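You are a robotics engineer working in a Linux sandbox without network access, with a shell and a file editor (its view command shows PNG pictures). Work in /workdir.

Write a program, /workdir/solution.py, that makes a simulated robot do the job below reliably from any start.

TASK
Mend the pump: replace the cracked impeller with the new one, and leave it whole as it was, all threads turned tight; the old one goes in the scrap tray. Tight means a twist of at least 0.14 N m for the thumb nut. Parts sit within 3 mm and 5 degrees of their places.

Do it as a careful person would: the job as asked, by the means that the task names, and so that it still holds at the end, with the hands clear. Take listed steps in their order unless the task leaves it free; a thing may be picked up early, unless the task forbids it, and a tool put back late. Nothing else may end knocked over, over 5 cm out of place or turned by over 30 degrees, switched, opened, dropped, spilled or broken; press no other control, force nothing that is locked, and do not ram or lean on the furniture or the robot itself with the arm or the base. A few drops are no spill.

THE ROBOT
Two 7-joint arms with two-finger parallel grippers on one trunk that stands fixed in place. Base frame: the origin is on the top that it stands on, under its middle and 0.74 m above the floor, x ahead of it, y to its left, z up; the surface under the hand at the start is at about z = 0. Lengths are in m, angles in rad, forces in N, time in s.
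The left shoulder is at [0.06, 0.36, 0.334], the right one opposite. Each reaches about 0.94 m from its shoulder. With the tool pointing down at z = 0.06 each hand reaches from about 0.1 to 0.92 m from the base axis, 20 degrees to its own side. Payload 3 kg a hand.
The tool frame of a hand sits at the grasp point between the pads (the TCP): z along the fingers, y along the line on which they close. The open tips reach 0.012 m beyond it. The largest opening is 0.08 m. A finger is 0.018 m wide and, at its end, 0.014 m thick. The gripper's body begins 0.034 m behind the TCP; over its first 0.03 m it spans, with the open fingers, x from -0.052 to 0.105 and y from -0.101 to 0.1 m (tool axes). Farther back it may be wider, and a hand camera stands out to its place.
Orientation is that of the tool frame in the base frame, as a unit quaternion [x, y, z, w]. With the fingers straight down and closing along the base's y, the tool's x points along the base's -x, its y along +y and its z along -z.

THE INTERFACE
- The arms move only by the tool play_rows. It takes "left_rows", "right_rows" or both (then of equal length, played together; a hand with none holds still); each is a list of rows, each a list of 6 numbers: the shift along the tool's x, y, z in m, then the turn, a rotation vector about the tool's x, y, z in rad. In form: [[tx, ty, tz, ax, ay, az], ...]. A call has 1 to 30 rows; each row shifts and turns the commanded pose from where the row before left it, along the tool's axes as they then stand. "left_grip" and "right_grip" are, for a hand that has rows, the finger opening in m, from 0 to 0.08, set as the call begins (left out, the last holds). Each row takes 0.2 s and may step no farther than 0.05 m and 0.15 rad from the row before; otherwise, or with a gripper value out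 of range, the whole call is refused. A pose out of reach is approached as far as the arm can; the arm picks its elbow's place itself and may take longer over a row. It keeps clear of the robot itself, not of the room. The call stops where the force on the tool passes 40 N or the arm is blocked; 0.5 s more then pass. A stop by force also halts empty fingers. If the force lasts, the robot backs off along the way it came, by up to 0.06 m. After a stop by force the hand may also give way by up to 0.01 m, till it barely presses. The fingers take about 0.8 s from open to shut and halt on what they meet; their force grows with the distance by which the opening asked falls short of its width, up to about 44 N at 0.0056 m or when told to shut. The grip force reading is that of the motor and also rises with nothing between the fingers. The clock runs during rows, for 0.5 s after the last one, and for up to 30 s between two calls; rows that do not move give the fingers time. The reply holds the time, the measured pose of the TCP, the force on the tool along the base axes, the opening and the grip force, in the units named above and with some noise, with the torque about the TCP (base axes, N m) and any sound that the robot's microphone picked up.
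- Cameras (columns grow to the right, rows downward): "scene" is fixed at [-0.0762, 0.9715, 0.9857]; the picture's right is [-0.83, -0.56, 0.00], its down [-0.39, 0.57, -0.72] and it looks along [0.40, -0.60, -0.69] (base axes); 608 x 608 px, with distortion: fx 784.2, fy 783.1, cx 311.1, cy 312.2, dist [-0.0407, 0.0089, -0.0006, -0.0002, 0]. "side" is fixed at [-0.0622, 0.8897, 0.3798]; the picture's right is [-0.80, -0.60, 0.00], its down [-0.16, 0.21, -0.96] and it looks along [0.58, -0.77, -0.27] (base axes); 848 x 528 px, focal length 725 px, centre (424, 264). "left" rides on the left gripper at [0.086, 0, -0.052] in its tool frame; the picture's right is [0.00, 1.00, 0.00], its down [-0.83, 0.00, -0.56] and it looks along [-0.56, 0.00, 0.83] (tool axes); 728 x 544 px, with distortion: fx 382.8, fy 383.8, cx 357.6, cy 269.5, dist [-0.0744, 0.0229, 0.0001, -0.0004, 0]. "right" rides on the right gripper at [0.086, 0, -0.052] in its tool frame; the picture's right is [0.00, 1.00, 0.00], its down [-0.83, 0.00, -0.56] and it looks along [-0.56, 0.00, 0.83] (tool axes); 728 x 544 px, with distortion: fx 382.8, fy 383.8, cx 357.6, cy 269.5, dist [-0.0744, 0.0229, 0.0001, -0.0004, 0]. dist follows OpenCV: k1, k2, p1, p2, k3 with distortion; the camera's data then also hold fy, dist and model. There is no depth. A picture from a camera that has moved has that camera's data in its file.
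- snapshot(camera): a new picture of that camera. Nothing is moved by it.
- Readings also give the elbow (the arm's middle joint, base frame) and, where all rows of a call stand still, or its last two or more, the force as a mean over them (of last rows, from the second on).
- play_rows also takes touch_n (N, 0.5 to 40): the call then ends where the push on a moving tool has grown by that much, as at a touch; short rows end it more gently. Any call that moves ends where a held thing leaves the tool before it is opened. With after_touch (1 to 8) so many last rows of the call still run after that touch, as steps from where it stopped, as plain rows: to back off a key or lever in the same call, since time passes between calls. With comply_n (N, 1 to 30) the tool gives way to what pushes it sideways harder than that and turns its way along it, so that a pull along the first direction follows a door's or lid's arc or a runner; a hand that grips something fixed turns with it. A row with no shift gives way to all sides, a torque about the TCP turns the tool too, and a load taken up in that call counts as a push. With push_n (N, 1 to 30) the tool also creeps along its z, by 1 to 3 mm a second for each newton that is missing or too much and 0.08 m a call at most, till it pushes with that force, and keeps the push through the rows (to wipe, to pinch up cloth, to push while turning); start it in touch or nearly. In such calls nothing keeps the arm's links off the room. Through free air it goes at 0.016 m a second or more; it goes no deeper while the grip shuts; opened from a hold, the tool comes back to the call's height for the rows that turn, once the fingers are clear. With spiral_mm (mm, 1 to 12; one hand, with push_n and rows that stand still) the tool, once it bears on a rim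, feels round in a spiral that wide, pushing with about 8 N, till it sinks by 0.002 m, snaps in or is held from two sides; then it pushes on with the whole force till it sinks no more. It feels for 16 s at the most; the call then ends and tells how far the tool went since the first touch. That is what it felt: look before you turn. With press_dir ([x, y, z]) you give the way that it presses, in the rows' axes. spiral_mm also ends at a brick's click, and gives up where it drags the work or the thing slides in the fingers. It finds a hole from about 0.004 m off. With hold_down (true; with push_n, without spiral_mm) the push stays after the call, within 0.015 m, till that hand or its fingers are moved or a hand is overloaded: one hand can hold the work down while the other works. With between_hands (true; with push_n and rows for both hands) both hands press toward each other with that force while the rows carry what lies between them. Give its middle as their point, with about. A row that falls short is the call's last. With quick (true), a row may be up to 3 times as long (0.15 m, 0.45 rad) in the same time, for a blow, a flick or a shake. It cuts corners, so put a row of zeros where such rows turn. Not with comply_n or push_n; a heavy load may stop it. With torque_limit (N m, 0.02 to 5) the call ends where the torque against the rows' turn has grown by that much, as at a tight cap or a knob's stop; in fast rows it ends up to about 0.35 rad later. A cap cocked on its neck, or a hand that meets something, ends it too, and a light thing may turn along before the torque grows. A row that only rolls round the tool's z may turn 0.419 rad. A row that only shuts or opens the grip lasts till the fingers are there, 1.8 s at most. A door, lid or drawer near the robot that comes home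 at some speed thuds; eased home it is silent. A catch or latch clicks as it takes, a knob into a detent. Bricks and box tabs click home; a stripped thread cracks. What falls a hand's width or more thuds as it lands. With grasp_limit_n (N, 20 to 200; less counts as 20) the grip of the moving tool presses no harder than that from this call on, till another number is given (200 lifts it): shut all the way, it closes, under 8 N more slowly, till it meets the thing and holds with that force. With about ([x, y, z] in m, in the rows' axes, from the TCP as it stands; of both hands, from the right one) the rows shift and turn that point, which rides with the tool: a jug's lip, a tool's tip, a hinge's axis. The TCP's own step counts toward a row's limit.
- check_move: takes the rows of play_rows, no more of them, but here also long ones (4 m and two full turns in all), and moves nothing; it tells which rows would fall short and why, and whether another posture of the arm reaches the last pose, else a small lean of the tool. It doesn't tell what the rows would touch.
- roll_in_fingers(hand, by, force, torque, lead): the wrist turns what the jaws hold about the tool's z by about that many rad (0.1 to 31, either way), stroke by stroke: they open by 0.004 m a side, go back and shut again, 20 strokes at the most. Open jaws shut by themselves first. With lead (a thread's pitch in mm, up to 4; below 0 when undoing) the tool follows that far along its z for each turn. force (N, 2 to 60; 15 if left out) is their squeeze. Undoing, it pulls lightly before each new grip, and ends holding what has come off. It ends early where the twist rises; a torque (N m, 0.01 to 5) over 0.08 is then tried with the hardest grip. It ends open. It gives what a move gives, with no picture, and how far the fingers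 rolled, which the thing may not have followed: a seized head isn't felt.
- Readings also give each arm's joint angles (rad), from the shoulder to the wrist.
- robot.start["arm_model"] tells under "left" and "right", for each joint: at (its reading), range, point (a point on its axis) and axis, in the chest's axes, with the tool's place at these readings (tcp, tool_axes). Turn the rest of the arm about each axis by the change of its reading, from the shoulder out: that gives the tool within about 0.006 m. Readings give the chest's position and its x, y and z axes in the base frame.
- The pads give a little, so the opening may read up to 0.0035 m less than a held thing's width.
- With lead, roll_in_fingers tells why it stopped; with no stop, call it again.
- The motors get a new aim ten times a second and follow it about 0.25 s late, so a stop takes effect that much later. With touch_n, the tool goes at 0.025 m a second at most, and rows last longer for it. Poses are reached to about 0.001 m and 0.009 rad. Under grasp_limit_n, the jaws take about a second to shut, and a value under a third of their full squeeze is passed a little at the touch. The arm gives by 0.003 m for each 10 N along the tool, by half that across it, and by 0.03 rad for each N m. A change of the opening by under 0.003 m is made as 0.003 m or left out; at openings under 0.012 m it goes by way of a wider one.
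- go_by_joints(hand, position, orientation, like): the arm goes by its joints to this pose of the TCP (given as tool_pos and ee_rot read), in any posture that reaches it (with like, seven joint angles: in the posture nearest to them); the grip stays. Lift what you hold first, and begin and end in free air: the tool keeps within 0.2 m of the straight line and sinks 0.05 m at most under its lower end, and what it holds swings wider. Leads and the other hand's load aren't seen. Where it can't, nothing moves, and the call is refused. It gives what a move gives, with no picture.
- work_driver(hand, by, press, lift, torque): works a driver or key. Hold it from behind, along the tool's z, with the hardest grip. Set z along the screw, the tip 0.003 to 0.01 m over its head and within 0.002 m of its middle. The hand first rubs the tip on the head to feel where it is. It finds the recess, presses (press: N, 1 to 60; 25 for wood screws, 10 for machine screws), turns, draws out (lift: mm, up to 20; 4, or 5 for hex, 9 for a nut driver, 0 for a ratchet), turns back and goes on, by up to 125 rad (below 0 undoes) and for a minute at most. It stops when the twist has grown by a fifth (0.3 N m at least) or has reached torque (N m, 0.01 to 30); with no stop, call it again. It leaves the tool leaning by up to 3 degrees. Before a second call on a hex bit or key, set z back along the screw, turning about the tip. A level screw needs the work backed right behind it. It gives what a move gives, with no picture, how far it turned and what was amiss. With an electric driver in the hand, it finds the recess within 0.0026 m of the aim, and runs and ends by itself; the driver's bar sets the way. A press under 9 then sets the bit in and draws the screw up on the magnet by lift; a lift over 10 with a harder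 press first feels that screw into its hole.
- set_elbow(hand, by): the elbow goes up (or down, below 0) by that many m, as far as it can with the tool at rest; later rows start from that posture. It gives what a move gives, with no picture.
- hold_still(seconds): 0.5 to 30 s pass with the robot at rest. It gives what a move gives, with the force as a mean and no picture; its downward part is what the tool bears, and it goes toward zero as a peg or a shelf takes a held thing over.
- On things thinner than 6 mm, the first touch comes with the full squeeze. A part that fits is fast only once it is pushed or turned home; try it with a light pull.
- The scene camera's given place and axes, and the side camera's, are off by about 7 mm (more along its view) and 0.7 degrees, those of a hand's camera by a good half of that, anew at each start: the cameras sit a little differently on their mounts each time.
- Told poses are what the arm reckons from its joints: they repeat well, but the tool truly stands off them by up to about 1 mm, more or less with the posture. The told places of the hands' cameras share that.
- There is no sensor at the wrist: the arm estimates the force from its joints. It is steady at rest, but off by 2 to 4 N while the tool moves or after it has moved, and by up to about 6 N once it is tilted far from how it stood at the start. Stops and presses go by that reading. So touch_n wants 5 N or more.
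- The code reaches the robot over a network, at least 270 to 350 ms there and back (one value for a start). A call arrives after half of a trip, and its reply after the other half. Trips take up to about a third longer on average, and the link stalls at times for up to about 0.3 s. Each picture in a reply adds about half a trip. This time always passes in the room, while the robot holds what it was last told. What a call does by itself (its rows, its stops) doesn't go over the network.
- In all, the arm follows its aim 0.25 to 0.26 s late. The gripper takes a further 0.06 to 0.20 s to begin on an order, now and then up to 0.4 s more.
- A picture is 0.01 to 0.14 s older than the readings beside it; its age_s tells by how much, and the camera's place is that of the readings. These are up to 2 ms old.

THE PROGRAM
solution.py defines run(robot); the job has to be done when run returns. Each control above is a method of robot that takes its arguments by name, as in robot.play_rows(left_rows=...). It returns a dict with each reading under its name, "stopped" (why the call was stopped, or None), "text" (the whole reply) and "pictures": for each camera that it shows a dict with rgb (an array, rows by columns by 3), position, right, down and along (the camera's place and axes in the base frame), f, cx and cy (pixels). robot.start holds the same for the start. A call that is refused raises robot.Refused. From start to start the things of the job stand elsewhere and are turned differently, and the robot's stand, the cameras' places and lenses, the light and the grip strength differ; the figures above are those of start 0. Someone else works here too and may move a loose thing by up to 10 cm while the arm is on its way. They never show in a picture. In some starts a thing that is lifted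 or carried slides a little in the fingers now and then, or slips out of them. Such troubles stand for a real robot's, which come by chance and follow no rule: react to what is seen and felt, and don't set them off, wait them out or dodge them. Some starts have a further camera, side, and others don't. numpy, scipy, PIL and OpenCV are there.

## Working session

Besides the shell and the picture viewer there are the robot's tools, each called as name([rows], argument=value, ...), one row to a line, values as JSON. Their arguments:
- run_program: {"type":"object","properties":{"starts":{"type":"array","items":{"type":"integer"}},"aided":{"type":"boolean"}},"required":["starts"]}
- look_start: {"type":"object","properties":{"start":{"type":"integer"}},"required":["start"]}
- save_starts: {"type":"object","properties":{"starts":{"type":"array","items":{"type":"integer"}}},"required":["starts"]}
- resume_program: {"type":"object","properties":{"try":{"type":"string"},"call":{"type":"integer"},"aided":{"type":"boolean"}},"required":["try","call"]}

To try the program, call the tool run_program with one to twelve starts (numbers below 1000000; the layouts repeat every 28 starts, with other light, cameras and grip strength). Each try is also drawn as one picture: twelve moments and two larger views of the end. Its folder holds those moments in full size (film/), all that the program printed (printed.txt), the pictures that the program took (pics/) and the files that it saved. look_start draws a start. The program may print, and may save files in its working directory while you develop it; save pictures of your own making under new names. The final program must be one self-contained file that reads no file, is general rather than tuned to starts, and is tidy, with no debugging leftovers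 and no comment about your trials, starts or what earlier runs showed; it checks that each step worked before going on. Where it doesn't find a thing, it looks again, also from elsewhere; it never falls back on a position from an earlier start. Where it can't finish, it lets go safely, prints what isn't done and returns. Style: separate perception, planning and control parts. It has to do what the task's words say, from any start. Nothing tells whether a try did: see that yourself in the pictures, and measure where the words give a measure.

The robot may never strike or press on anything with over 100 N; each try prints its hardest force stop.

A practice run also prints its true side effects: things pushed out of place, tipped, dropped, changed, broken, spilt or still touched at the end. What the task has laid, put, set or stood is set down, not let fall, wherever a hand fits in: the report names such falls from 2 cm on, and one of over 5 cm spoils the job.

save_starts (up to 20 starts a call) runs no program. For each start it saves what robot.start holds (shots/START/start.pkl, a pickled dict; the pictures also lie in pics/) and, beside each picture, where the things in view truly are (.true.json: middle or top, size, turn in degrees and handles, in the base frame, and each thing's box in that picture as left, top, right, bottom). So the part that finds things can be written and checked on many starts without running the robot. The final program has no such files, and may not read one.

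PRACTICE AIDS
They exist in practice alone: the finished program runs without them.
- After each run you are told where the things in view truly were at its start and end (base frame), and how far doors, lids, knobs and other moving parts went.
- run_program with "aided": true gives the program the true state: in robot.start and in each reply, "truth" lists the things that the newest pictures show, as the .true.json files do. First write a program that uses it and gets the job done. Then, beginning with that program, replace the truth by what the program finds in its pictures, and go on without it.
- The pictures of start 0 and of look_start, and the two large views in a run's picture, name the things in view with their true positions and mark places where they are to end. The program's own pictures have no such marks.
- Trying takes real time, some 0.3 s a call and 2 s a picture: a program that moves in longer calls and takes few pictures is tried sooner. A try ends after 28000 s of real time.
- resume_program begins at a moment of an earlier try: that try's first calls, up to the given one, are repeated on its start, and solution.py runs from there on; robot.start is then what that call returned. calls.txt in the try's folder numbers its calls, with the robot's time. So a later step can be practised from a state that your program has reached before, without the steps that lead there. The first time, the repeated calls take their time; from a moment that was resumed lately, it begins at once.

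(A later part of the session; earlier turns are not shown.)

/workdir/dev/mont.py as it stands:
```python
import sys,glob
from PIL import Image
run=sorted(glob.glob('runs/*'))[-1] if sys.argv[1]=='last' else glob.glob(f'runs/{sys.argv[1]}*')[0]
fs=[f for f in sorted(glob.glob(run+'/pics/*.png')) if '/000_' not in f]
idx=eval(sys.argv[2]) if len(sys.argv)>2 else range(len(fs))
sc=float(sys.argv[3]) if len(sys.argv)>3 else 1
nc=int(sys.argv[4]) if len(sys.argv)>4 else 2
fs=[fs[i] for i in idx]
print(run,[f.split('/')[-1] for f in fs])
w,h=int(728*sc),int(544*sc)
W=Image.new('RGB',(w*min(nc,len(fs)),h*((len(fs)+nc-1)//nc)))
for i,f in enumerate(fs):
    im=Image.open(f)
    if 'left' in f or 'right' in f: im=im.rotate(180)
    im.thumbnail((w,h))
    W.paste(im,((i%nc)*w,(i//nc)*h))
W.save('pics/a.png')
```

View /workdir/pics/a.png

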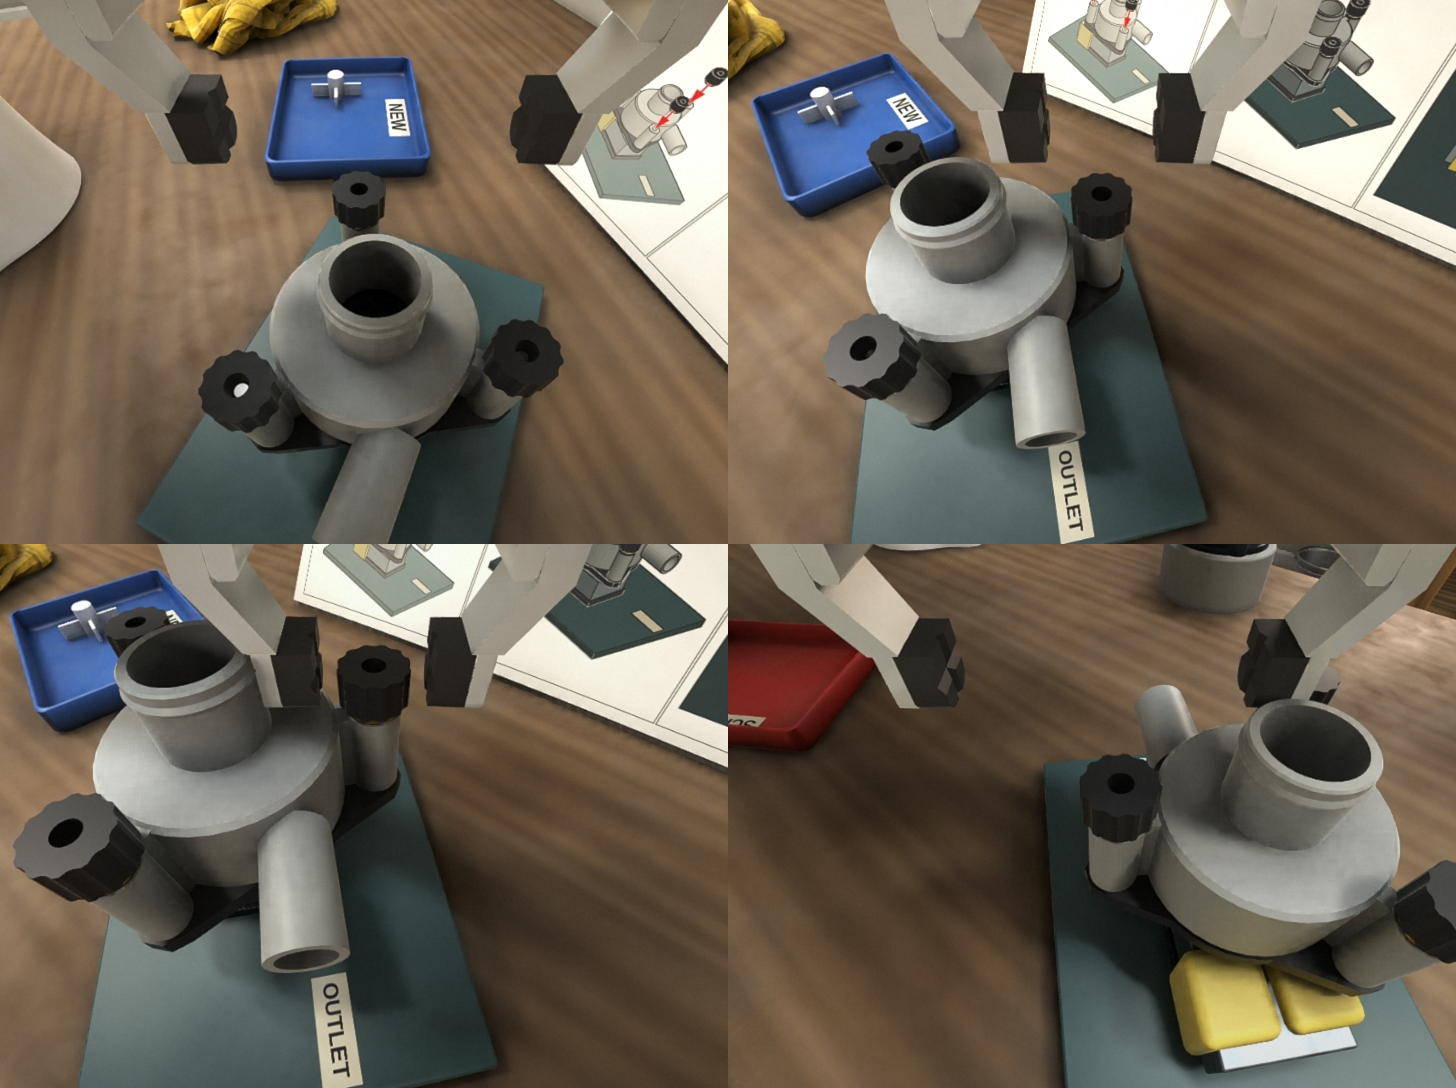

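```bash
cd /workdir; cat > dev/vis.py <<'E'
import numpy as np, cv2, json, pickle, glob
from scipy.spatial.transform import Rotation as Rot
from scipy.optimize import least_squares
from scipy.ndimage import map_coordinates

def loadpic(path):
    d = json.load(open(path.replace('.png', '.json')))
    d['rgb'] = cv2.imread(path)[:, :, ::-1].copy()
    return d

class Cam:
    def __init__(s, pic):
        s.rgb = pic['rgb']; s.p0 = np.array(pic['position'], float)
        A = np.array([pic['right'], pic['down'], pic['along']], float).T
        u, _, vt = np.linalg.svd(A); s.A0 = u @ vt
        s.fx = pic['f']; s.fy = pic.get('fy', s.fx); s.cx = pic['cx']; s.cy = pic['cy']
        s.dist = np.array(pic.get('dist', [0] * 5), float)
        s.img = cv2.GaussianBlur(s.rgb.astype(np.float32), (0, 0), 0.7)
        s.set(np.zeros(6))
    def set(s, m):
        s.p = s.p0 + s.A0 @ m[:3]; s.A = s.A0 @ Rot.from_rotvec(m[3:]).as_matrix()
    def proj(s, P):
        Q = (np.asarray(P) - s.p) @ s.A
        x, y = Q[..., 0] / Q[..., 2], Q[..., 1] / Q[..., 2]
        k1, k2, p1, p2, k3 = s.dist; r2 = x * x + y * y
        g = 1 + r2 * (k1 + r2 * (k2 + r2 * k3))
        xd = x * g + 2 * p1 * x * y + p2 * (r2 + 2 * x * x); yd = y * g + p1 * (r2 + 2 * y * y) + 2 * p2 * x * y
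        return np.stack([s.fx * xd + s.cx, s.fy * yd + s.cy], -1)
    def ray(s, uv):
        K = np.array([[s.fx, 0, s.cx], [0, s.fy, s.cy], [0, 0, 1]])
        n = cv2.undistortPoints(np.array(uv, float).reshape(-1, 1, 2), K, s.dist).reshape(-1, 2)
        return np.c_[n, np.ones(len(n))] @ s.A.T
    def onz(s, uv, z):
        r = s.ray(uv); return s.p + r * ((z - s.p[2]) / r[:, 2])[:, None]
    def ortho(s, c, z, half, res, yaw=0):
        g = np.arange(-half, half + 1e-9, res)
        X, Y = np.meshgrid(g, -g)
        ca, sa = np.cos(yaw), np.sin(yaw)
        P = np.stack([c[0] + ca * X - sa * Y, c[1] + sa * X + ca * Y, np.full_like(X, z)], -1)
        uv = s.proj(P).astype(np.float32)
        return cv2.remap(s.rgb, uv[..., 0], uv[..., 1], cv2.INTER_CUBIC)

def circle(c, r, z, n=72, a0=0, a1=2*np.pi):
    a = np.linspace(a0, a1, n, endpoint=False)
    return np.stack([c[0] + r * np.cos(a), c[1] + r * np.sin(a), np.full(n, z)], -1)
E
cat > dev/m1.py <<'E'
import sys; sys.path.insert(0,'dev')
from vis import *
cams=[Cam(pickle.load(open(f'runs/007_start0/v{k}.pkl','rb'))['pictures']['right']) for k in range(4)]
# feature-free first calibration: hole centres picked from ortho views
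c=np.array([0.284,0.13]); yaw=np.radians(-134)
out=[cam.ortho(c,0.098,0.07,0.0003,yaw) for cam in cams]
for o in out:
    for k in range(3):
        a=np.pi/2+k*2*np.pi/3
        cv2.circle(o,(int(round(233.3+0.046*np.cos(a)/0.0003)),int(round(233.3-0.046*np.sin(a)/0.0003))),33,(255,0,0),1)
cv2.imwrite('pics/a.png',np.hstack(out)[:,:,::-1])
E
python3 dev/m1.py
```

```text
(no output)
```

View /workdir/pics/a.png

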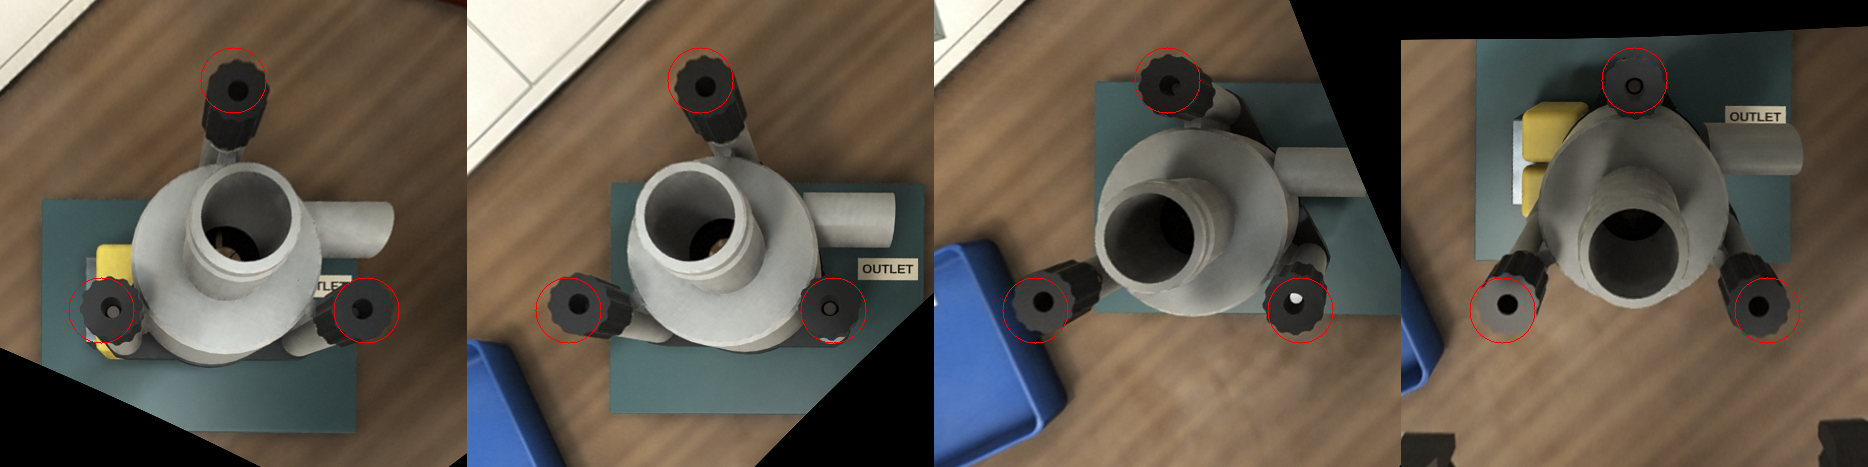

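```bash
cd /workdir; cat >> dev/vis.py <<'E'

def edges(cam, P, Pout, pol, reach, minstep=3.0):
    """nearest strong brightness step along the outward normal; pol +1: brighter outward, 0: any colour"""
    uv = cam.proj(P); t = np.roll(uv, -1, 0) - np.roll(uv, 1, 0)
    n = np.stack([t[:, 1], -t[:, 0]], 1); n /= np.linalg.norm(n, axis=1)[:, None]
    n *= np.sign(((cam.proj(Pout) - uv) * n).sum(1))[:, None]
    s = np.arange(-reach - 1, reach + 1.01, 0.25)
    g = (uv[:, None] + n[:, None] * s[None, :, None]).astype(np.float32)
    prof = cv2.remap(cam.img, g[..., 0], g[..., 1], cv2.INTER_CUBIC)
    d = (prof[:, 4:] - prof[:, :-4]); s = s[2:-2]
    d = np.linalg.norm(d, axis=2) / 1.73 if pol == 0 else pol * d.mean(2)
    k = (d * np.exp(-0.5 * (s / reach) ** 2)).argmax(1); k = np.clip(k, 1, len(s) - 2); i = np.arange(len(k))
    for _ in range(3):
        k = np.clip(k + (d[i, k + 1] > d[i, k]) * 1 - (d[i, k - 1] > d[i, k]) * 1, 1, len(s) - 2)
    a, b, c = d[i, k - 1], d[i, k], d[i, k + 1]
    off = s[k] + 0.25 * np.clip(0.5 * (a - c) / np.minimum(a - 2 * b + c, -1e-6), -1, 1)
    h, w = cam.img.shape[:2]
    ok = (b > minstep) & (k > 1) & (k < len(s) - 2) & (uv[:, 0] > 5) & (uv[:, 0] < w - 5) & (uv[:, 1] > 5) & (uv[:, 1] < h - 5)
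    return uv + n * off[:, None], n, ok
E
cat > dev/m2.py <<'E'
import sys; sys.path.insert(0,'dev')
from vis import *
cams=[Cam(pickle.load(open(f'runs/007_start0/v{k}.pkl','rb'))['pictures']['right']) for k in range(4)]
c=np.array([0.284,0.13]); yaw=np.radians(-134)
pts=[[(238,91),(111,308),(362,309),(247,213)],[(238,87),(111,304),(362,308),(222,217)],[(236,85),(109,302),(362,302),(215,247)],[(233,85),(106,304),(358,307),(232,254)]]
obs=[]
for cam,p in zip(cams,pts):
    p=np.array(p,float); X=(p[:,0]-233.3)*3e-4; Y=-(p[:,1]-233.3)*3e-4
    obs.append(cam.proj(np.stack([c[0]+np.cos(yaw)*X-np.sin(yaw)*Y,c[1]+np.sin(yaw)*X+np.cos(yaw)*Y,np.full(4,0.098)],1)))
def nuts(x,R=0.046): return [x[:2]+R*np.array([np.cos(x[2]+np.pi/2+k*2*np.pi/3),np.sin(x[2]+np.pi/2+k*2*np.pi/3)]) for k in range(3)]
def res(v):
    o=[]
    for cam,u in zip(cams,obs):
        cam.set(v[:6]); P=np.array([[*n,0.098] for n in nuts(v[6:9],v[9])]+[[*v[6:8],0.108]])
        o.append((cam.proj(P)-u).ravel())
    return np.concatenate(o+[v[:3]/0.004*0.3,v[3:6]/0.007*0.3])
r=least_squares(res,np.r_[np.zeros(6),c,yaw,0.046],x_scale=1e-3); print(r.x.round(4),r.fun.std())
names=dict(R=0.046,rh=0.0031,ri=0.0125,ro=0.0145,zi=0.108,rl=0.030,zl=0.086,zp=0.008,ax=0.095,ay=0.07,bx=-0.095,by=-0.07,dz=0)
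K=list(names)
def feats(v):
    d=dict(zip(K,v[9:])); x=v[6:9]; F=[]; dz=d['dz']
    for n in nuts(x,d['R']): F.append((circle(n,d['rh'],0.098+dz,24),circle(n,d['rh']+1e-3,0.098+dz,24),1))
    F.append((circle(x,d['ri'],d['zi']+dz),circle(x,d['ri']+1e-3,d['zi']+dz),1))
    F.append((circle(x,d['ro'],d['zi']+dz),circle(x,d['ro']+1e-3,d['zi']+dz),-1))
    F.append((circle(x,d['rl'],d['zl']+dz),circle(x,d['rl']+1e-3,d['zl']+dz),-1))
    def rect(g):
        t=np.linspace(0.03,0.97,30); ax,ay,bx,by=d['ax']+g,d['ay']+g,d['bx']-g,d['by']-g
        L=np.concatenate([np.c_[bx+(ax-bx)*t,by+0*t],np.c_[ax+0*t,by+(ay-by)*t],np.c_[ax+(bx-ax)*t,ay+0*t],np.c_[bx+0*t,ay+(by-ay)*t]])
        ca,sa=np.cos(x[2]),np.sin(x[2])
        return np.c_[x[:2]+L@np.array([[ca,sa],[-sa,ca]]),np.full(len(L),d['zp']+dz)]
    F.append((rect(0),rect(1e-3),0))
    return F
v=np.r_[r.x[:9],list(names.values())]; v0=v.copy()
for reach in [6,5,4,3,2,2,1.5]:
    M=[]
    for cam in cams:
        cam.set(v[:6]); M.append([edges(cam,*f,reach) for f in feats(v)])
    def res(v):
        o=[];F=feats(v)
        for cam,m in zip(cams,M):
            cam.set(v[:6])
            for f,(e,n,ok) in zip(F,m): o.append((((cam.proj(f[0])-e)*n).sum(1))[ok])
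        return np.concatenate(o+[v[:3]/0.004*0.3,v[3:6]/0.007*0.3,(v[9:]-v0[9:])/0.003*0.3,[v[-1]/1e-4]])
    r=least_squares(res,v,x_scale=1e-3,loss='cauchy',f_scale=0.5); v=r.x
print(v[:9].round(5),np.degrees(v[8]),dict(zip(K,v[9:].round(5).tolist())),np.median(abs(r.fun)),len(r.fun))
out=[]
for cam in cams:
    cam.set(v[:6]); im=cv2.resize(cam.rgb,None,fx=2,fy=2,interpolation=cv2.INTER_CUBIC)
    for f in feats(v):
        for u in cam.proj(f[0]): cv2.circle(im,tuple(int(a) for a in np.round(u*2+0.5)),1,(255,0,0),-1)
    out.append(im[:800,330:1130])
cv2.imwrite('pics/a.png',np.hstack(out[1:3])[:,:,::-1])
E
python3 dev/m2.py
```

```text
[-3.0000e-04  1.3000e-03  8.9000e-03  1.3200e-02  6.9000e-03  1.4900e-02
  2.8360e-01  1.2970e-01 -2.3564e+00  4.0100e-02] 1.434228703640683
[-3.13000e-03  1.50000e-04  4.41000e-03  8.90000e-04  4.02500e-02
 -5.35800e-02  2.83750e-01  1.29720e-01 -2.28464e+00] -130.90050050963018 {'R': 0.04545, 'rh': 0.00556, 'ri': 0.0117, 'ro': 0.014, 'zi': 0.10722, 'rl': 0.0318, 'zl': 0.08386, 'zp': 0.00953, 'ax': 0.09797, 'ay': 0.06856, 'bx': -0.09188, 'by': -0.06674, 'dz': -0.0} 0.186588614772796 903
```

View /workdir/pics/a.png

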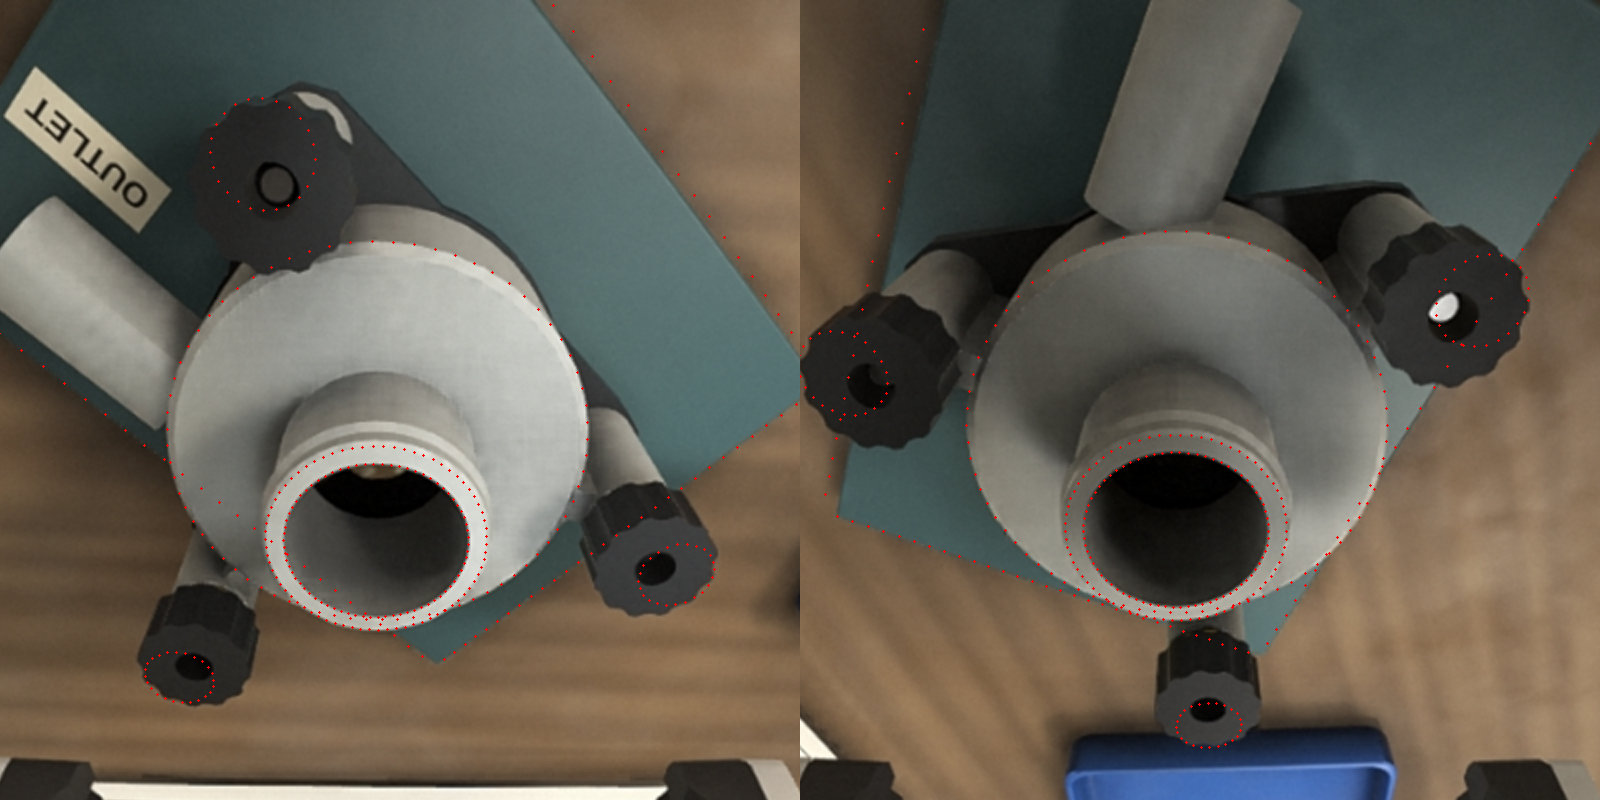

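```bash
cd /workdir; python3 - <<'E'
s=open('dev/m2.py').read()
s=s.replace("[v[:3]/0.004*0.3,v[3:6]/0.007*0.3])\nr=least","[v[:3]/0.004*1,v[3:6]/0.007*1,[(v[9]-0.046)/1e-5]])\nr=least")
s=s.replace("[v[-1]/1e-4]])","[v[-1]/1e-4]]+[[(v[9]-0.046)/1e-4]]*30+[[(v[10]-0.0028)/1e-3]]*10+[v[3:6]/0.02]*10)")
s=s.replace("ri=0.0125,ro=0.0145","ri=0.012,ro=0.0143").replace("rl=0.030,zl=0.086","rl=0.032,zl=0.084").replace("rh=0.0031","rh=0.0028").replace("[6,5,4,3,2,2,1.5]","[4,3,3,2,2,1.5]")
open('dev/m2.py','w').write(s)
E
python3 dev/m2.py
```

```text
[-1.0000e-04  6.0000e-04 -5.5000e-03  6.0000e-04  6.3000e-03  5.3000e-03
  2.8360e-01  1.2970e-01 -2.3472e+00  4.6000e-02] 1.6242528037216157
[ 8.10000e-04 -1.71200e-02  1.98900e-02  6.00000e-05  8.80000e-04
 -4.90000e-04  2.83810e-01  1.29630e-01 -2.34433e+00] -134.32002854840695 {'R': 0.046, 'rh': 0.00328, 'ri': 0.01288, 'ro': 0.01544, 'zi': 0.10808, 'rl': 0.03352, 'zl': 0.0845, 'zp': 0.00977, 'ax': 0.09497, 'ay': 0.06972, 'bx': -0.09387, 'by': -0.06921, 'dz': -0.03146} 0.20662560570414343 1239
```

```bash
cd /workdir; cat > dev/base.py <<'E'
import numpy as np, pickle, cv2, time
from scipy.spatial.transform import Rotation as Rot
np.set_printoptions(precision=4, suppress=True, linewidth=200)

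def down(yaw, tilt=0.0):
    R0 = np.diag([-1.0, 1.0, -1.0])
    return Rot.from_euler('z', yaw).as_matrix() @ R0 @ Rot.from_euler('y', tilt).as_matrix()

def extra(r):
    return ' | '.join(l for l in r['text'].split('\n') if not l.startswith(('left_', 'right_', 'chest', 'time_s', 'truth', 'left joints', 'right joints')))

def truth(r, name, near=None):
    t = [t for t in r.get('truth', []) if t['name'] == name]
    if near is not None: t = sorted(t, key=lambda t: np.linalg.norm(np.array(t['centre'][:2]) - near[:2]))
    return (t[0]['centre'], t[0]['yaw'], t[0]['tilt']) if t else None

class Arm:
    def __init__(s, robot, hand):
        s.robot, s.hand = robot, hand
        s.take(robot.start); s.cp, s.cR = s.p.copy(), s.R.copy()
    def take(s, r):
        s.r = r
        s.p = np.array(r[s.hand + '_tool_pos'], float)
        s.R = Rot.from_quat(r[s.hand + '_ee_rot']).as_matrix()
        s.opening = r[s.hand + '_opening']
        s.force = np.array(r[s.hand + '_contact_force']); s.moment = np.array(r[s.hand + '_moment'])
        s.q = np.array(r[s.hand + '_joint angles'])
        return r
    def yaw(s): return np.arctan2(-s.R[0, 1], s.R[1, 1])
    def rows(s, p, R, step=0.04, turn=0.13):
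        rv = Rot.from_matrix(s.cR.T @ R).as_rotvec()
        d = np.array(p) - s.cp
        n = max(1, int(np.ceil(max(np.linalg.norm(d) / step, np.linalg.norm(rv) / turn))))
        out = []
        for i in range(n):
            Ri = s.cR @ Rot.from_rotvec(rv * i / n).as_matrix()
            out.append([float(v) for v in np.r_[Ri.T @ d / n, rv / n]])
        return out
    def play(s, rows, grip=None, **kw):
        for i in range(0, len(rows), 30):
            a = {s.hand + '_rows': rows[i:i + 30]}
            if grip is not None: a[s.hand + '_grip'] = grip
            r = s.take(s.robot.play_rows(**a, **kw))
            for w in rows[i:i + 30]:
                s.cp = s.cp + s.cR @ w[:3]; s.cR = s.cR @ Rot.from_rotvec(w[3:]).as_matrix()
            if r['stopped'] or 'out of reach' in r['text'] or 'push_n' in kw or 'comply_n' in kw:
                s.cp, s.cR = s.p.copy(), s.R.copy(); break
        return r
    def log(s, tag=''):
        print(tag, 'p', s.p, 'yaw %.3f' % s.yaw(), 'e', np.round((s.p - s.cp) * 1e3, 1), 'F', s.force, 'M', s.moment, 'op', s.opening, s.r[s.hand + '_grasp_force'], 't', s.r['time_s'], extra(s.r))
    def move(s, p, R=None, grip=None, step=0.04, turn=0.13, log=True, **kw):
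        R = s.cR if R is None else R
        r = s.play(s.rows(p, R, step, turn), grip, **kw)
        if log: s.log('move')
        return r
    def grip(s, w, **kw): return s.play([[0.0] * 6], w, **kw)
    def roll(s, by, rate=0.4, **kw):
        n = int(np.ceil(abs(by) / rate)); return s.play([[0, 0, 0, 0, 0, by / n]] * n, **kw)
    def snap(s, name=None):
        r = s.robot.snapshot(camera=s.hand)
        if name:
            pickle.dump(dict(r, p=s.p, R=s.R, opening=s.opening), open(name + '.pkl', 'wb'))
        return r
E
cat dev/base.py > solution.py; cat >> solution.py <<'E'

def run(robot):
    A = Arm(robot, 'right')
    c = np.array([0.28381, 0.12963]); yaw = np.radians(-134.32)
    al = yaw + np.pi / 2 + 2 * np.pi / 3
    n = np.r_[c + 0.046 * np.array([np.cos(al), np.sin(al)]), 0.099]
    A.move(n + [0, 0, 0.05], down(al - 0.85), grip=0.028); A.move(n, step=0.01)
    t0 = time.time()
    for k in range(40):
        A.grip(0.0); A.log('shut')
        A.roll(-1.7, rate=0.4 if k else 0.06); A.log('turn')
        z = A.cp.copy()
        r = A.move(z + [0, 0, 0.0025], log=False); A.log('pull')
        print('    ', k, truth(r, 'thumb nut', n), truth(r, 'pump jig'))
        if A.p[2] - z[2] > 0.002 and k > 3: break
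        A.move(z + [0, 0, 0.0002], log=False)
        A.grip(0.028); A.roll(1.7)
    A.snap('off'); print('real', time.time() - t0)
    A.move(A.cp + [0, 0, 0.02], step=0.004, touch_n=8); A.snap('off2')
E
```

```text
(no output)
```

run_program(starts=[0], aided=true)

```text
start 0: the program ran to its end; ended at 201 s after 140 calls; force stops 0; side effects: dp nut1 is still touched; picture: runs/008_start0/film.png
truly, at the start (base frame, m): pump jig middle [0.284, 0.13, 0.047], turned -134.0 degrees; pump housing middle [0.285, 0.118, 0.081], turned -134.0 degrees; new impeller middle [0.351, 0.391, 0.015], turned -109.0 degrees; thumb nut middle [0.317, 0.098, 0.091], turned -134.0 degrees; thumb nut middle [0.295, 0.175, 0.091], turned -134.0 degrees; thumb nut middle [0.24, 0.118, 0.091], turned -134.0 degrees; scrap top [0.343, -0.191, 0.004], turned -61.0 degrees; pump leaflet middle [0.565, 0.075, 0.133], turned -90.0 degrees; spares tray middle [0.349, 0.355, 0.01], turned -109.0 degrees; yellow t-shirt middle [0.325, 0.614, 0.035], its own corners (two of the hem, then the upper outer ends) [[0.33, 0.694, 0.002], [0.348, 0.618, 0.001], [0.227, 0.597, 0.001], [0.398, 0.674, 0.003]], the middle of its top edge [0.272, 0.522, 0.002], 17% lying open; scrap tray middle [0.343, -0.191, 0.01], turned -61.0 degrees
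truly, at the end (base frame, m): pump jig middle [0.284, 0.13, 0.047], turned -134.0 degrees; pump housing middle [0.285, 0.118, 0.081], turned -134.0 degrees; new impeller middle [0.351, 0.391, 0.015], turned -109.0 degrees; thumb nut middle [0.317, 0.098, 0.091], turned -134.0 degrees; thumb nut middle [0.295, 0.175, 0.12], turned -47.0 degrees; thumb nut middle [0.24, 0.118, 0.091], turned -134.0 degrees; cracked impeller middle [0.284, 0.13, 0.068], turned -134.0 degrees; scrap top [0.343, -0.191, 0.004], turned -61.0 degrees; spares tray middle [0.349, 0.355, 0.01], turned -109.0 degrees; pump leaflet middle [0.565, 0.075, 0.133], turned -90.0 degrees; yellow t-shirt middle [0.325, 0.614, 0.035], its own corners (two of the hem, then the upper outer ends) [[0.33, 0.694, 0.002], [0.348, 0.618, 0.001], [0.227, 0.597, 0.001], [0.398, 0.674, 0.003]], the middle of its top edge [0.272, 0.522, 0.002], 17% lying open; scrap tray middle [0.343, -0.191, 0.01], turned -61.0 degrees
.27  0.04  0.07] op 0.0181 44.2 t 156.6 
     17 ([0.296, 0.175, 0.096], -176.0, 0) ([0.284, 0.13, 0.047], -134.0, 0)
shut p [0.2952 0.1739 0.1029] yaw 0.472 e [ 0.  -0.3  0.3] F [-1.1 -1.7  0.2] M [-0.1  -0.12  0.06] op 0.0185 44.2 t 161.9 
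turn p [0.2962 0.1739 0.1031] yaw 2.179 e [ 1.  -0.3  0.5] F [ 0.9 -1.6 -1.7] M [-0.08 -0.04 -0.04] op 0.0185 43.7 t 163.7 
pull p [0.2962 0.1739 0.1031] yaw 2.177 e [ 1.  -0.3 -2. ] F [ 3.5  1.7 -6.8] M [-0.06 -0.06 -0.02] op 0.0185 43.8 t 164.7 
     18 ([0.296, 0.175, 0.096], -78.0, 0) ([0.284, 0.13, 0.047], -134.0, 0)
shut p [0.2953 0.1738 0.1034] yaw 0.472 e [ 0.1 -0.4  0.6] F [0.7 0.3 0.6] M [-0.01 -0.05 -0.07] op 0.0185 43.8 t 170.1 
turn p [0.2961 0.1737 0.1036] yaw 2.174 e [ 0.9 -0.5  0.8] F [ 0.7 -3.1 -0.1] M [-0.13  0.1  -0.11] op 0.0185 43.4 t 172.0 
pull p [0.2961 0.1737 0.1037] yaw 2.172 e [ 0.9 -0.5 -1.6] F [ 2.4 -1.2 -6.2] M [-0.14  0.04 -0.14] op 0.0185 44.0 t 173.0 
     19 ([0.296, 0.175, 0.096], 20.0, 0) ([0.284, 0.13, 0.047], -134.0, 0)
shut p [0.2957 0.1742 0.1033] yaw 0.468 e [ 0.5 -0.   0.3] F [ 0.2 -0.2  0.4] M [-0.22 -0.25  0.  ] op 0.0181 43.5 t 178.4 
turn p [0.2957 0.1742 0.1036] yaw 2.177 e [ 0.5 -0.   0.6] F [0.2 1.1 0.3] M [-0.11  0.07 -0.07] op 0.0181 44.2 t 180.2 
pull p [0.2957 0.1742 0.1036] yaw 2.172 e [ 0.5 -0.  -1.9] F [ 2.9  5.1 -5.8] M [-0.09  0.04 -0.08] op 0.0181 44.6 t 181.2 
     20 ([0.296, 0.175, 0.097], 118.0, 0) ([0.284, 0.13, 0.047], -134.0, 0)
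shut p [0.2953 0.174  0.1036] yaw 0.470 e [ 0.1 -0.2  0.4] F [ 1.1 -0.9  0. ] M [-0.08 -0.02  0.02] op 0.0185 44.1 t 186.8 
turn p [0.2963 0.1738 0.104 ] yaw 2.174 e [ 1.1 -0.4  0.8] F [ 0.6 -2.1 -0.2] M [-0.11 -0.04 -0.01] op 0.0185 43.4 t 188.6 
pull p [0.2963 0.1738 0.104 ] yaw 2.174 e [ 1.1 -0.4 -1.7] F [ 3.1  2.2 -6.3] M [-0.09 -0.06  0.  ] op 0.0185 43.9 t 189.7 
     21 ([0.296, 0.175, 0.097], -144.0, 0) ([0.284, 0.13, 0.047], -134.0, 0)
shut p [0.2956 0.1741 0.1034] yaw 0.468 e [ 0.4 -0.1  0. ] F [ 0.3 -1.8 -0.5] M [ 0.14 -0.04  0.06] op 0.0181 44.2 t 195.0 
turn p [0.2959 0.1742 0.1035] yaw 2.174 e [ 0.7 -0.   0.1] F [-0.2  1.9  0.2] M [-0.34 -0.06  0.15] op 0.0181 43.8 t 196.8 
pull p [0.295  0.1747 0.1059] yaw 2.172 e [-0.2  0.5  0. ] F [ 0.3  1.3 -0.9] M [-0.15  0.02  0.07] op 0.0181 43.8 t 197.8 
     22 ([0.295, 0.176, 0.099], -47.0, 0) ([0.284, 0.13, 0.047], -134.0, 0)
real 234.58101344108582
move p [0.2953 0.1742 0.1264] yaw 2.172 e [ 0.1 -0.   0.5] F [ 0.   1.8 -2.6] M [-0.13  0.06 -0.14] op 0.0181 44.1 t 200.1
```

```bash
cd /workdir; head -14 runs/008_start0/printed.txt | cut -c1-200; python3 dev/mont.py last "[0,1]" 1
```

```text
move p [0.2948 0.1746 0.1488] yaw 0.468 e [-0.4  0.4 -0.2] F [ 0.8  0.7 -0.5] M [-0.14 -0.05  0.13] op 0.0278 0.0 t 2.3 
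move p [0.2953 0.1745 0.0991] yaw 0.466 e [0.1 0.3 0.1] F [0.3 0.5 0.7] M [0.02 0.   0.12] op 0.0278 0.0 t 4.3 
shut p [0.2955 0.1741 0.0991] yaw 0.466 e [ 0.3 -0.1  0.1] F [ 0.6 -0.7  1.7] M [-0.08  0.03  0.08] op 0.0185 44.4 t 5.6 
turn p [0.2957 0.174  0.0994] yaw 2.170 e [ 0.5 -0.2  0.4] F [ 0.1 -1.8  0.3] M [-0.13  0.01  0.05] op 0.0185 44.0 t 12.2 
pull p [0.2957 0.174  0.0994] yaw 2.170 e [ 0.5 -0.2 -2.1] F [ 1.2 -0.7 -4.6] M [-0.13 -0.03  0.1 ] op 0.0185 44.3 t 13.2 
     0 ([0.295, 0.175, 0.091], -37.0, 0) ([0.284, 0.13, 0.047], -134.0, 0)
shut p [0.2955 0.174  0.0991] yaw 0.472 e [ 0.3 -0.2 -0.1] F [ 0.5 -1.4 -1.2] M [-0.06 -0.13 -0.01] op 0.0181 43.7 t 18.6 
turn p [0.2958 0.174  0.0994] yaw 2.174 e [ 0.6 -0.2  0.2] F [ 0.8 -1.4  0.1] M [-0.22 -0.14  0.04] op 0.0181 44.2 t 20.4 
pull p [0.2958 0.174  0.0994] yaw 2.172 e [ 0.6 -0.2 -2.3] F [ 2.   0.4 -4.8] M [-0.27 -0.06  0.02] op 0.0181 44.0 t 21.5 
     1 ([0.295, 0.175, 0.092], 61.0, 0) ([0.284, 0.13, 0.047], -134.0, 0)
shut p [0.2956 0.1742 0.0998] yaw 0.468 e [ 0.4 -0.   0.4] F [ 2.  -1.1 -1.2] M [-0.13 -0.03  0.  ] op 0.0185 44.3 t 27.1 
turn p [0.2958 0.1742 0.1001] yaw 2.174 e [ 0.6 -0.   0.7] F [ 2.  -2.2 -1.1] M [-0.12 -0.18 -0.03] op 0.0185 43.8 t 28.9 
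pull p [0.2958 0.1742 0.1002] yaw 2.170 e [ 0.6 -0.  -1.7] F [ 1.3  1.5 -6.5] M [-0.13 -0.14 -0.01] op 0.0185 43.8 t 29.9 
     2 ([0.295, 0.175, 0.092], 159.0, 0) ([0.284, 0.13, 0.047], -134.0, 0)
runs/008_start0 ['168_right.png', '170_right.png']
```

View /workdir/pics/a.png

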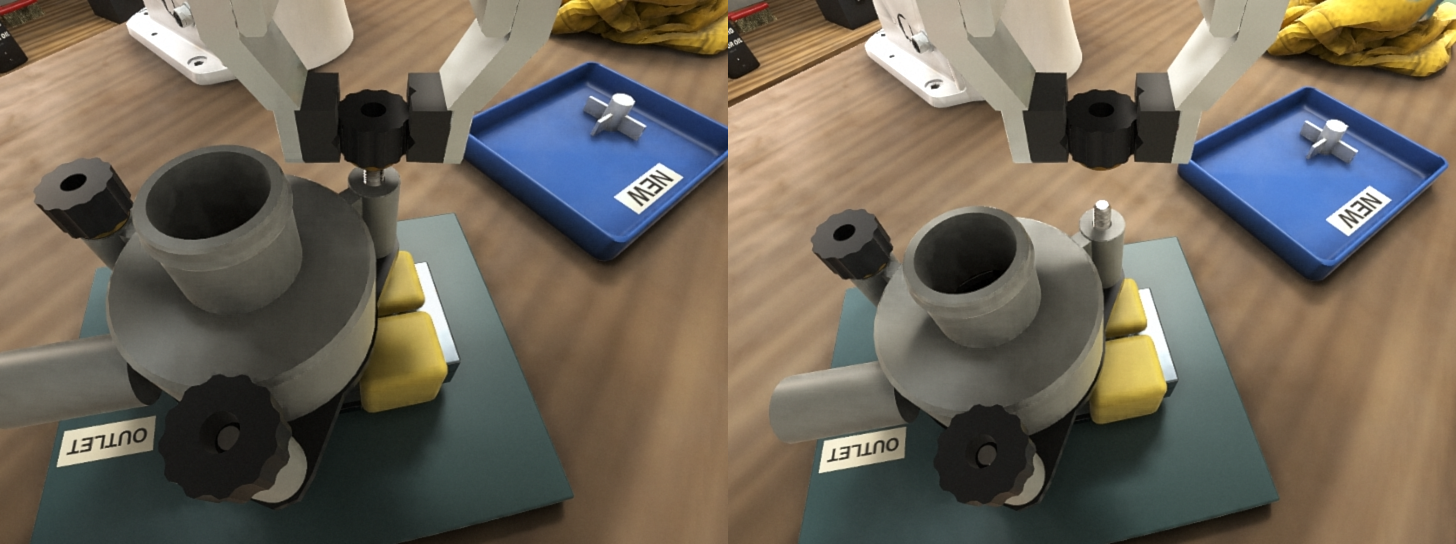

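```bash
cd /workdir; tail -3 runs/008_start0/calls.txt; cat dev/base.py > solution.py; cat >> solution.py <<'E'

Z = [[0.0] * 6]
def run(robot):
    A = Arm(robot, 'right')
    n = np.array([0.2952, 0.1742, 0.1])
    A.move([0.2952, 0.1742, 0.11], down(2.17))
    A.move([0.2952, 0.1742, 0.098], step=0.001, touch_n=5)
    A.log('touch'); print(truth(A.r, 'thumb nut', n))
    z = 0.1025
    A.move([0.2952, 0.1742, z])
    t0 = time.time()
    for k in range(30):
        rate = 0.34 if k < 20 else 0.06
        m = int(round(1.7 / rate))
        if k >= 20: A.grip(0.0)
        r = A.play((Z * 2 if k < 20 else []) + [[0, 0, 0, 0, 0, 1.7 / m]] * m, 0.0, torque_limit=0.3)
        if k < 3 or k > 18 or r['stopped']: A.log(f'turn {k}'); print('    ', truth(r, 'thumb nut', n), truth(r, 'pump jig'))
        if r['stopped'] and k >= 20: break
        if k == 2:
            p = A.cp.copy(); A.move(p + [0, 0, 0.004]); A.move(p)
        back = 2.17 - np.arctan2(-A.cR[0, 1], A.cR[1, 1])
        A.play(Z * 2 + [[0, 0, 0, 0, 0, -back / 5]] * 5 + [[0, 0, 0.00015, 0, 0, 0]], 0.027)
    print('real', time.time() - t0)
    A.take(robot.hold_still(seconds=0.5)); A.log('still')
    A.grip(0.027); A.log('open'); A.roll(-0.6); A.grip(0.0); A.log('shut')
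    for k in range(16):
        r = A.roll(0.03); print(k, 'Mz', A.moment[2], 'yaw %.3f' % A.yaw(), A.opening, truth(r, 'thumb nut', n), truth(r, 'pump jig'), extra(r))
    A.grip(0.027); A.log('open')
E
```

```text
138 198.2 s snapshot
139 200.1 s play_rows
140 200.4 s snapshot
```

resume_program(try="008_start0", call=139, aided=true)

```text
start 0: the program ran to its end; ended at 365 s after 74 calls; force stops 0; side effects: none; picture: runs/009_start0/film.png
truly, at the start (base frame, m): pump jig middle [0.284, 0.13, 0.047], turned -134.0 degrees; pump housing middle [0.285, 0.118, 0.081], turned -134.0 degrees; new impeller middle [0.351, 0.391, 0.015], turned -109.0 degrees; thumb nut middle [0.317, 0.098, 0.091], turned -134.0 degrees; thumb nut middle [0.295, 0.175, 0.091], turned -134.0 degrees; thumb nut middle [0.24, 0.118, 0.091], turned -134.0 degrees; scrap top [0.343, -0.191, 0.004], turned -61.0 degrees; pump leaflet middle [0.565, 0.075, 0.133], turned -90.0 degrees; spares tray middle [0.349, 0.355, 0.01], turned -109.0 degrees; yellow t-shirt middle [0.325, 0.614, 0.035], its own corners (two of the hem, then the upper outer ends) [[0.33, 0.694, 0.002], [0.348, 0.618, 0.001], [0.227, 0.597, 0.001], [0.398, 0.674, 0.003]], the middle of its top edge [0.272, 0.522, 0.002], 17% lying open; scrap tray middle [0.343, -0.191, 0.01], turned -61.0 degrees
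truly, at the end (base frame, m): pump jig middle [0.283, 0.131, 0.047], turned -134.0 degrees; pump housing middle [0.284, 0.118, 0.081], turned -134.0 degrees; new impeller middle [0.351, 0.391, 0.015], turned -109.0 degrees; thumb nut middle [0.316, 0.099, 0.091], turned -134.0 degrees; thumb nut middle [0.294, 0.175, 0.091], turned -77.0 degrees; thumb nut middle [0.239, 0.118, 0.091], turned -134.0 degrees; cracked impeller middle [0.283, 0.131, 0.068], turned -134.0 degrees; scrap top [0.343, -0.191, 0.004], turned -61.0 degrees; spares tray middle [0.349, 0.355, 0.01], turned -109.0 degrees; pump leaflet middle [0.565, 0.075, 0.133], turned -90.0 degrees; yellow t-shirt middle [0.325, 0.614, 0.035], its own corners (two of the hem, then the upper outer ends) [[0.33, 0.694, 0.002], [0.348, 0.618, 0.001], [0.227, 0.597, 0.001], [0.398, 0.674, 0.003]], the middle of its top edge [0.272, 0.522, 0.002], 17% lying open; scrap tray middle [0.343, -0.191, 0.01], turned -61.0 degrees
9  0.1  1.2] F [-1.7  5.4 -1.2] M [-0.09  0.03  0.13] op 0.0181 44.0 t 333.1 
     ([0.294, 0.175, 0.091], -35.0, 0) ([0.283, 0.131, 0.047], -134.0, 0)
turn 22 p [0.2944 0.1739 0.1005] yaw 1.600 e [0. 0. 0.] F [0.5 0.8 0.7] M [-0.11 -0.08  0.13] op 0.0185 43.9 t 341.5 stopped in row 10 (right hand): the torque grew by the amount asked; the commanded pose is now the measured one
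     ([0.294, 0.175, 0.091], -67.0, 0) ([0.283, 0.131, 0.047], -134.0, 0)
real 222.87771129608154
still p [0.2944 0.1739 0.1005] yaw 1.605 e [0. 0. 0.] F [1.3 1.9 0.2] M [0.   0.14 0.1 ] op 0.0185 44.2 t 342.8 
open p [0.2944 0.1739 0.1005] yaw 1.605 e [0. 0. 0.] F [0.6 0.8 0.2] M [0.02 0.03 0.17] op 0.0274 0.1 t 344.4 
shut p [0.2947 0.1738 0.1005] yaw 2.199 e [ 0.3 -0.1  0. ] F [ 1.8  2.  -1.2] M [0.2  0.03 0.03] op 0.0181 43.8 t 347.2 
0 Mz 0.25 yaw 2.181 0.0181 ([0.294, 0.175, 0.091], -68.0, 0) ([0.283, 0.131, 0.047], -134.0, 0) 
1 Mz 0.33 yaw 2.154 0.0181 ([0.294, 0.175, 0.091], -69.0, 0) ([0.283, 0.131, 0.047], -134.0, 0) 
2 Mz 0.22 yaw 2.122 0.0181 ([0.294, 0.175, 0.091], -69.0, 0) ([0.283, 0.131, 0.047], -134.0, 0) 
3 Mz 0.19 yaw 2.087 0.0181 ([0.294, 0.175, 0.091], -70.0, 0) ([0.283, 0.131, 0.047], -134.0, 0) 
4 Mz 0.2 yaw 2.062 0.0181 ([0.294, 0.175, 0.091], -70.0, 0) ([0.283, 0.131, 0.047], -134.0, 0) 
5 Mz 0.25 yaw 2.029 0.0181 ([0.294, 0.175, 0.091], -70.0, 0) ([0.283, 0.131, 0.047], -134.0, 0) 
6 Mz 0.23 yaw 1.998 0.0181 ([0.294, 0.175, 0.091], -70.0, 0) ([0.283, 0.131, 0.047], -134.0, 0) 
7 Mz 0.26 yaw 1.969 0.0181 ([0.294, 0.175, 0.091], -71.0, 0) ([0.283, 0.131, 0.047], -134.0, 0) 
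8 Mz 0.28 yaw 1.939 0.0181 ([0.294, 0.175, 0.091], -71.0, 0) ([0.283, 0.131, 0.047], -134.0, 0) 
9 Mz 0.23 yaw 1.912 0.0181 ([0.294, 0.175, 0.091], -71.0, 0) ([0.283, 0.131, 0.047], -134.0, 0) 
10 Mz 0.28 yaw 1.877 0.0181 ([0.294, 0.175, 0.091], -72.0, 0) ([0.283, 0.131, 0.047], -134.0, 0) 
11 Mz 0.19 yaw 1.852 0.0181 ([0.294, 0.175, 0.091], -73.0, 0) ([0.283, 0.131, 0.047], -134.0, 0) 
12 Mz 0.32 yaw 1.820 0.0181 ([0.294, 0.175, 0.091], -74.0, 0) ([0.283, 0.131, 0.047], -134.0, 0) 
13 Mz 0.47 yaw 1.791 0.0181 ([0.294, 0.175, 0.091], -75.0, 0) ([0.283, 0.131, 0.047], -134.0, 0) 
14 Mz 0.3 yaw 1.761 0.0181 ([0.294, 0.175, 0.091], -76.0, 0) ([0.283, 0.131, 0.047], -134.0, 0) 
15 Mz 0.37 yaw 1.736 0.0181 ([0.294, 0.175, 0.091], -76.0, 0) ([0.283, 0.131, 0.047], -134.0, 0) 
open p [0.2945 0.1744 0.1004] yaw 1.724 e [ 0.1  0.5 -0.1] F [0.3 0.9 0.6] M [-0.01  0.03  0.07] op 0.0274 0.0 t 364.8
```

```bash
cd /workdir; head -22 runs/009_start0/printed.txt | cut -c1-260
```

```text
move p [0.2953 0.1748 0.1099] yaw 2.172 e [ 0.1  0.6 -0.1] F [-0.6  2.  -0.9] M [-0.2  -0.02 -0.01] op 0.0181 44.1 t 201.1 
move p [0.2954 0.1743 0.1038] yaw 2.172 e [0. 0. 0.] F [1.7 1.4 1.8] M [-0.32  0.19  0.07] op 0.0181 44.4 t 203.5 stopped in row 8 (right hand): the force on the tool changed by as much as was asked; the commanded pose now lies on the row's line, as far along 
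touch p [0.2954 0.1743 0.1038] yaw 2.172 e [0. 0. 0.] F [1.7 1.4 1.8] M [-0.32  0.19  0.07] op 0.0181 44.4 t 203.5 stopped in row 8 (right hand): the force on the tool changed by as much as was asked; the commanded pose now lies on the row's line, as far along
([0.295, 0.175, 0.097], -47.0, 0)
move p [0.2954 0.1743 0.1038] yaw 2.172 e [0.2 0.1 1.3] F [3.8 5.5 0.7] M [-0.36  0.24  0.05] op 0.0181 44.0 t 204.5 
turn 0 p [0.2952 0.1744 0.1036] yaw 0.464 e [0.  0.2 1.1] F [-0.2  1.9  3.2] M [-0.04 -0.18  0.07] op 0.0181 44.3 t 206.7 
     ([0.295, 0.175, 0.097], -145.0, 0) ([0.284, 0.131, 0.047], -134.0, 0)
turn 1 p [0.2946 0.1743 0.1025] yaw 0.464 e [-0.6  0.1  0.1] F [-2.   1.7 -0.2] M [-0.08 -0.16  0.07] op 0.0189 44.3 t 211.7 
     ([0.295, 0.175, 0.096], 117.0, 0) ([0.284, 0.131, 0.047], -134.0, 0)
turn 2 p [0.2949 0.1744 0.1026] yaw 0.460 e [-0.3  0.2  0.4] F [-0.9  1.2 -0.7] M [-0.14  0.01 -0.05] op 0.0181 43.7 t 216.8 
     ([0.295, 0.175, 0.096], 20.0, 0) ([0.284, 0.131, 0.047], -134.0, 0)
move p [0.2949 0.1744 0.1028] yaw 0.462 e [-0.3  0.2 -3.4] F [  1.4   7.5 -11.6] M [-0.02 -0.02 -0.05] op 0.0181 44.0 t 217.8 
move p [0.2949 0.1745 0.1028] yaw 0.462 e [-0.3  0.3  0.6] F [-0.1  2.3 -1.7] M [-0.14  0.01 -0.06] op 0.0181 44.0 t 218.8 
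turn 19 p [0.294  0.1742 0.1004] yaw 0.460 e [-1.2  0.   0.8] F [-4.1 -1.6  0.7] M [ 0.18 -0.18  0.11] op 0.0181 44.1 t 310.7 
     ([0.294, 0.175, 0.092], 160.0, 0) ([0.283, 0.131, 0.047], -134.0, 0)
turn 20 p [0.2941 0.1743 0.1005] yaw 0.462 e [-1.1  0.1  1. ] F [-4.   2.1  0.4] M [-0.17 -0.1   0.02] op 0.0185 43.8 t 322.2 
     ([0.294, 0.175, 0.091], 63.0, 0) ([0.283, 0.131, 0.047], -134.0, 0)
turn 21 p [0.2943 0.1743 0.1005] yaw 0.462 e [-0.9  0.1  1.2] F [-1.7  5.4 -1.2] M [-0.09  0.03  0.13] op 0.0181 44.0 t 333.1 
     ([0.294, 0.175, 0.091], -35.0, 0) ([0.283, 0.131, 0.047], -134.0, 0)
turn 22 p [0.2944 0.1739 0.1005] yaw 1.600 e [0. 0. 0.] F [0.5 0.8 0.7] M [-0.11 -0.08  0.13] op 0.0185 43.9 t 341.5 stopped in row 10 (right hand): the torque grew by the amount asked; the commanded pose is now the measured one
     ([0.294, 0.175, 0.091], -67.0, 0) ([0.283, 0.131, 0.047], -134.0, 0)
real 222.87771129608154
```

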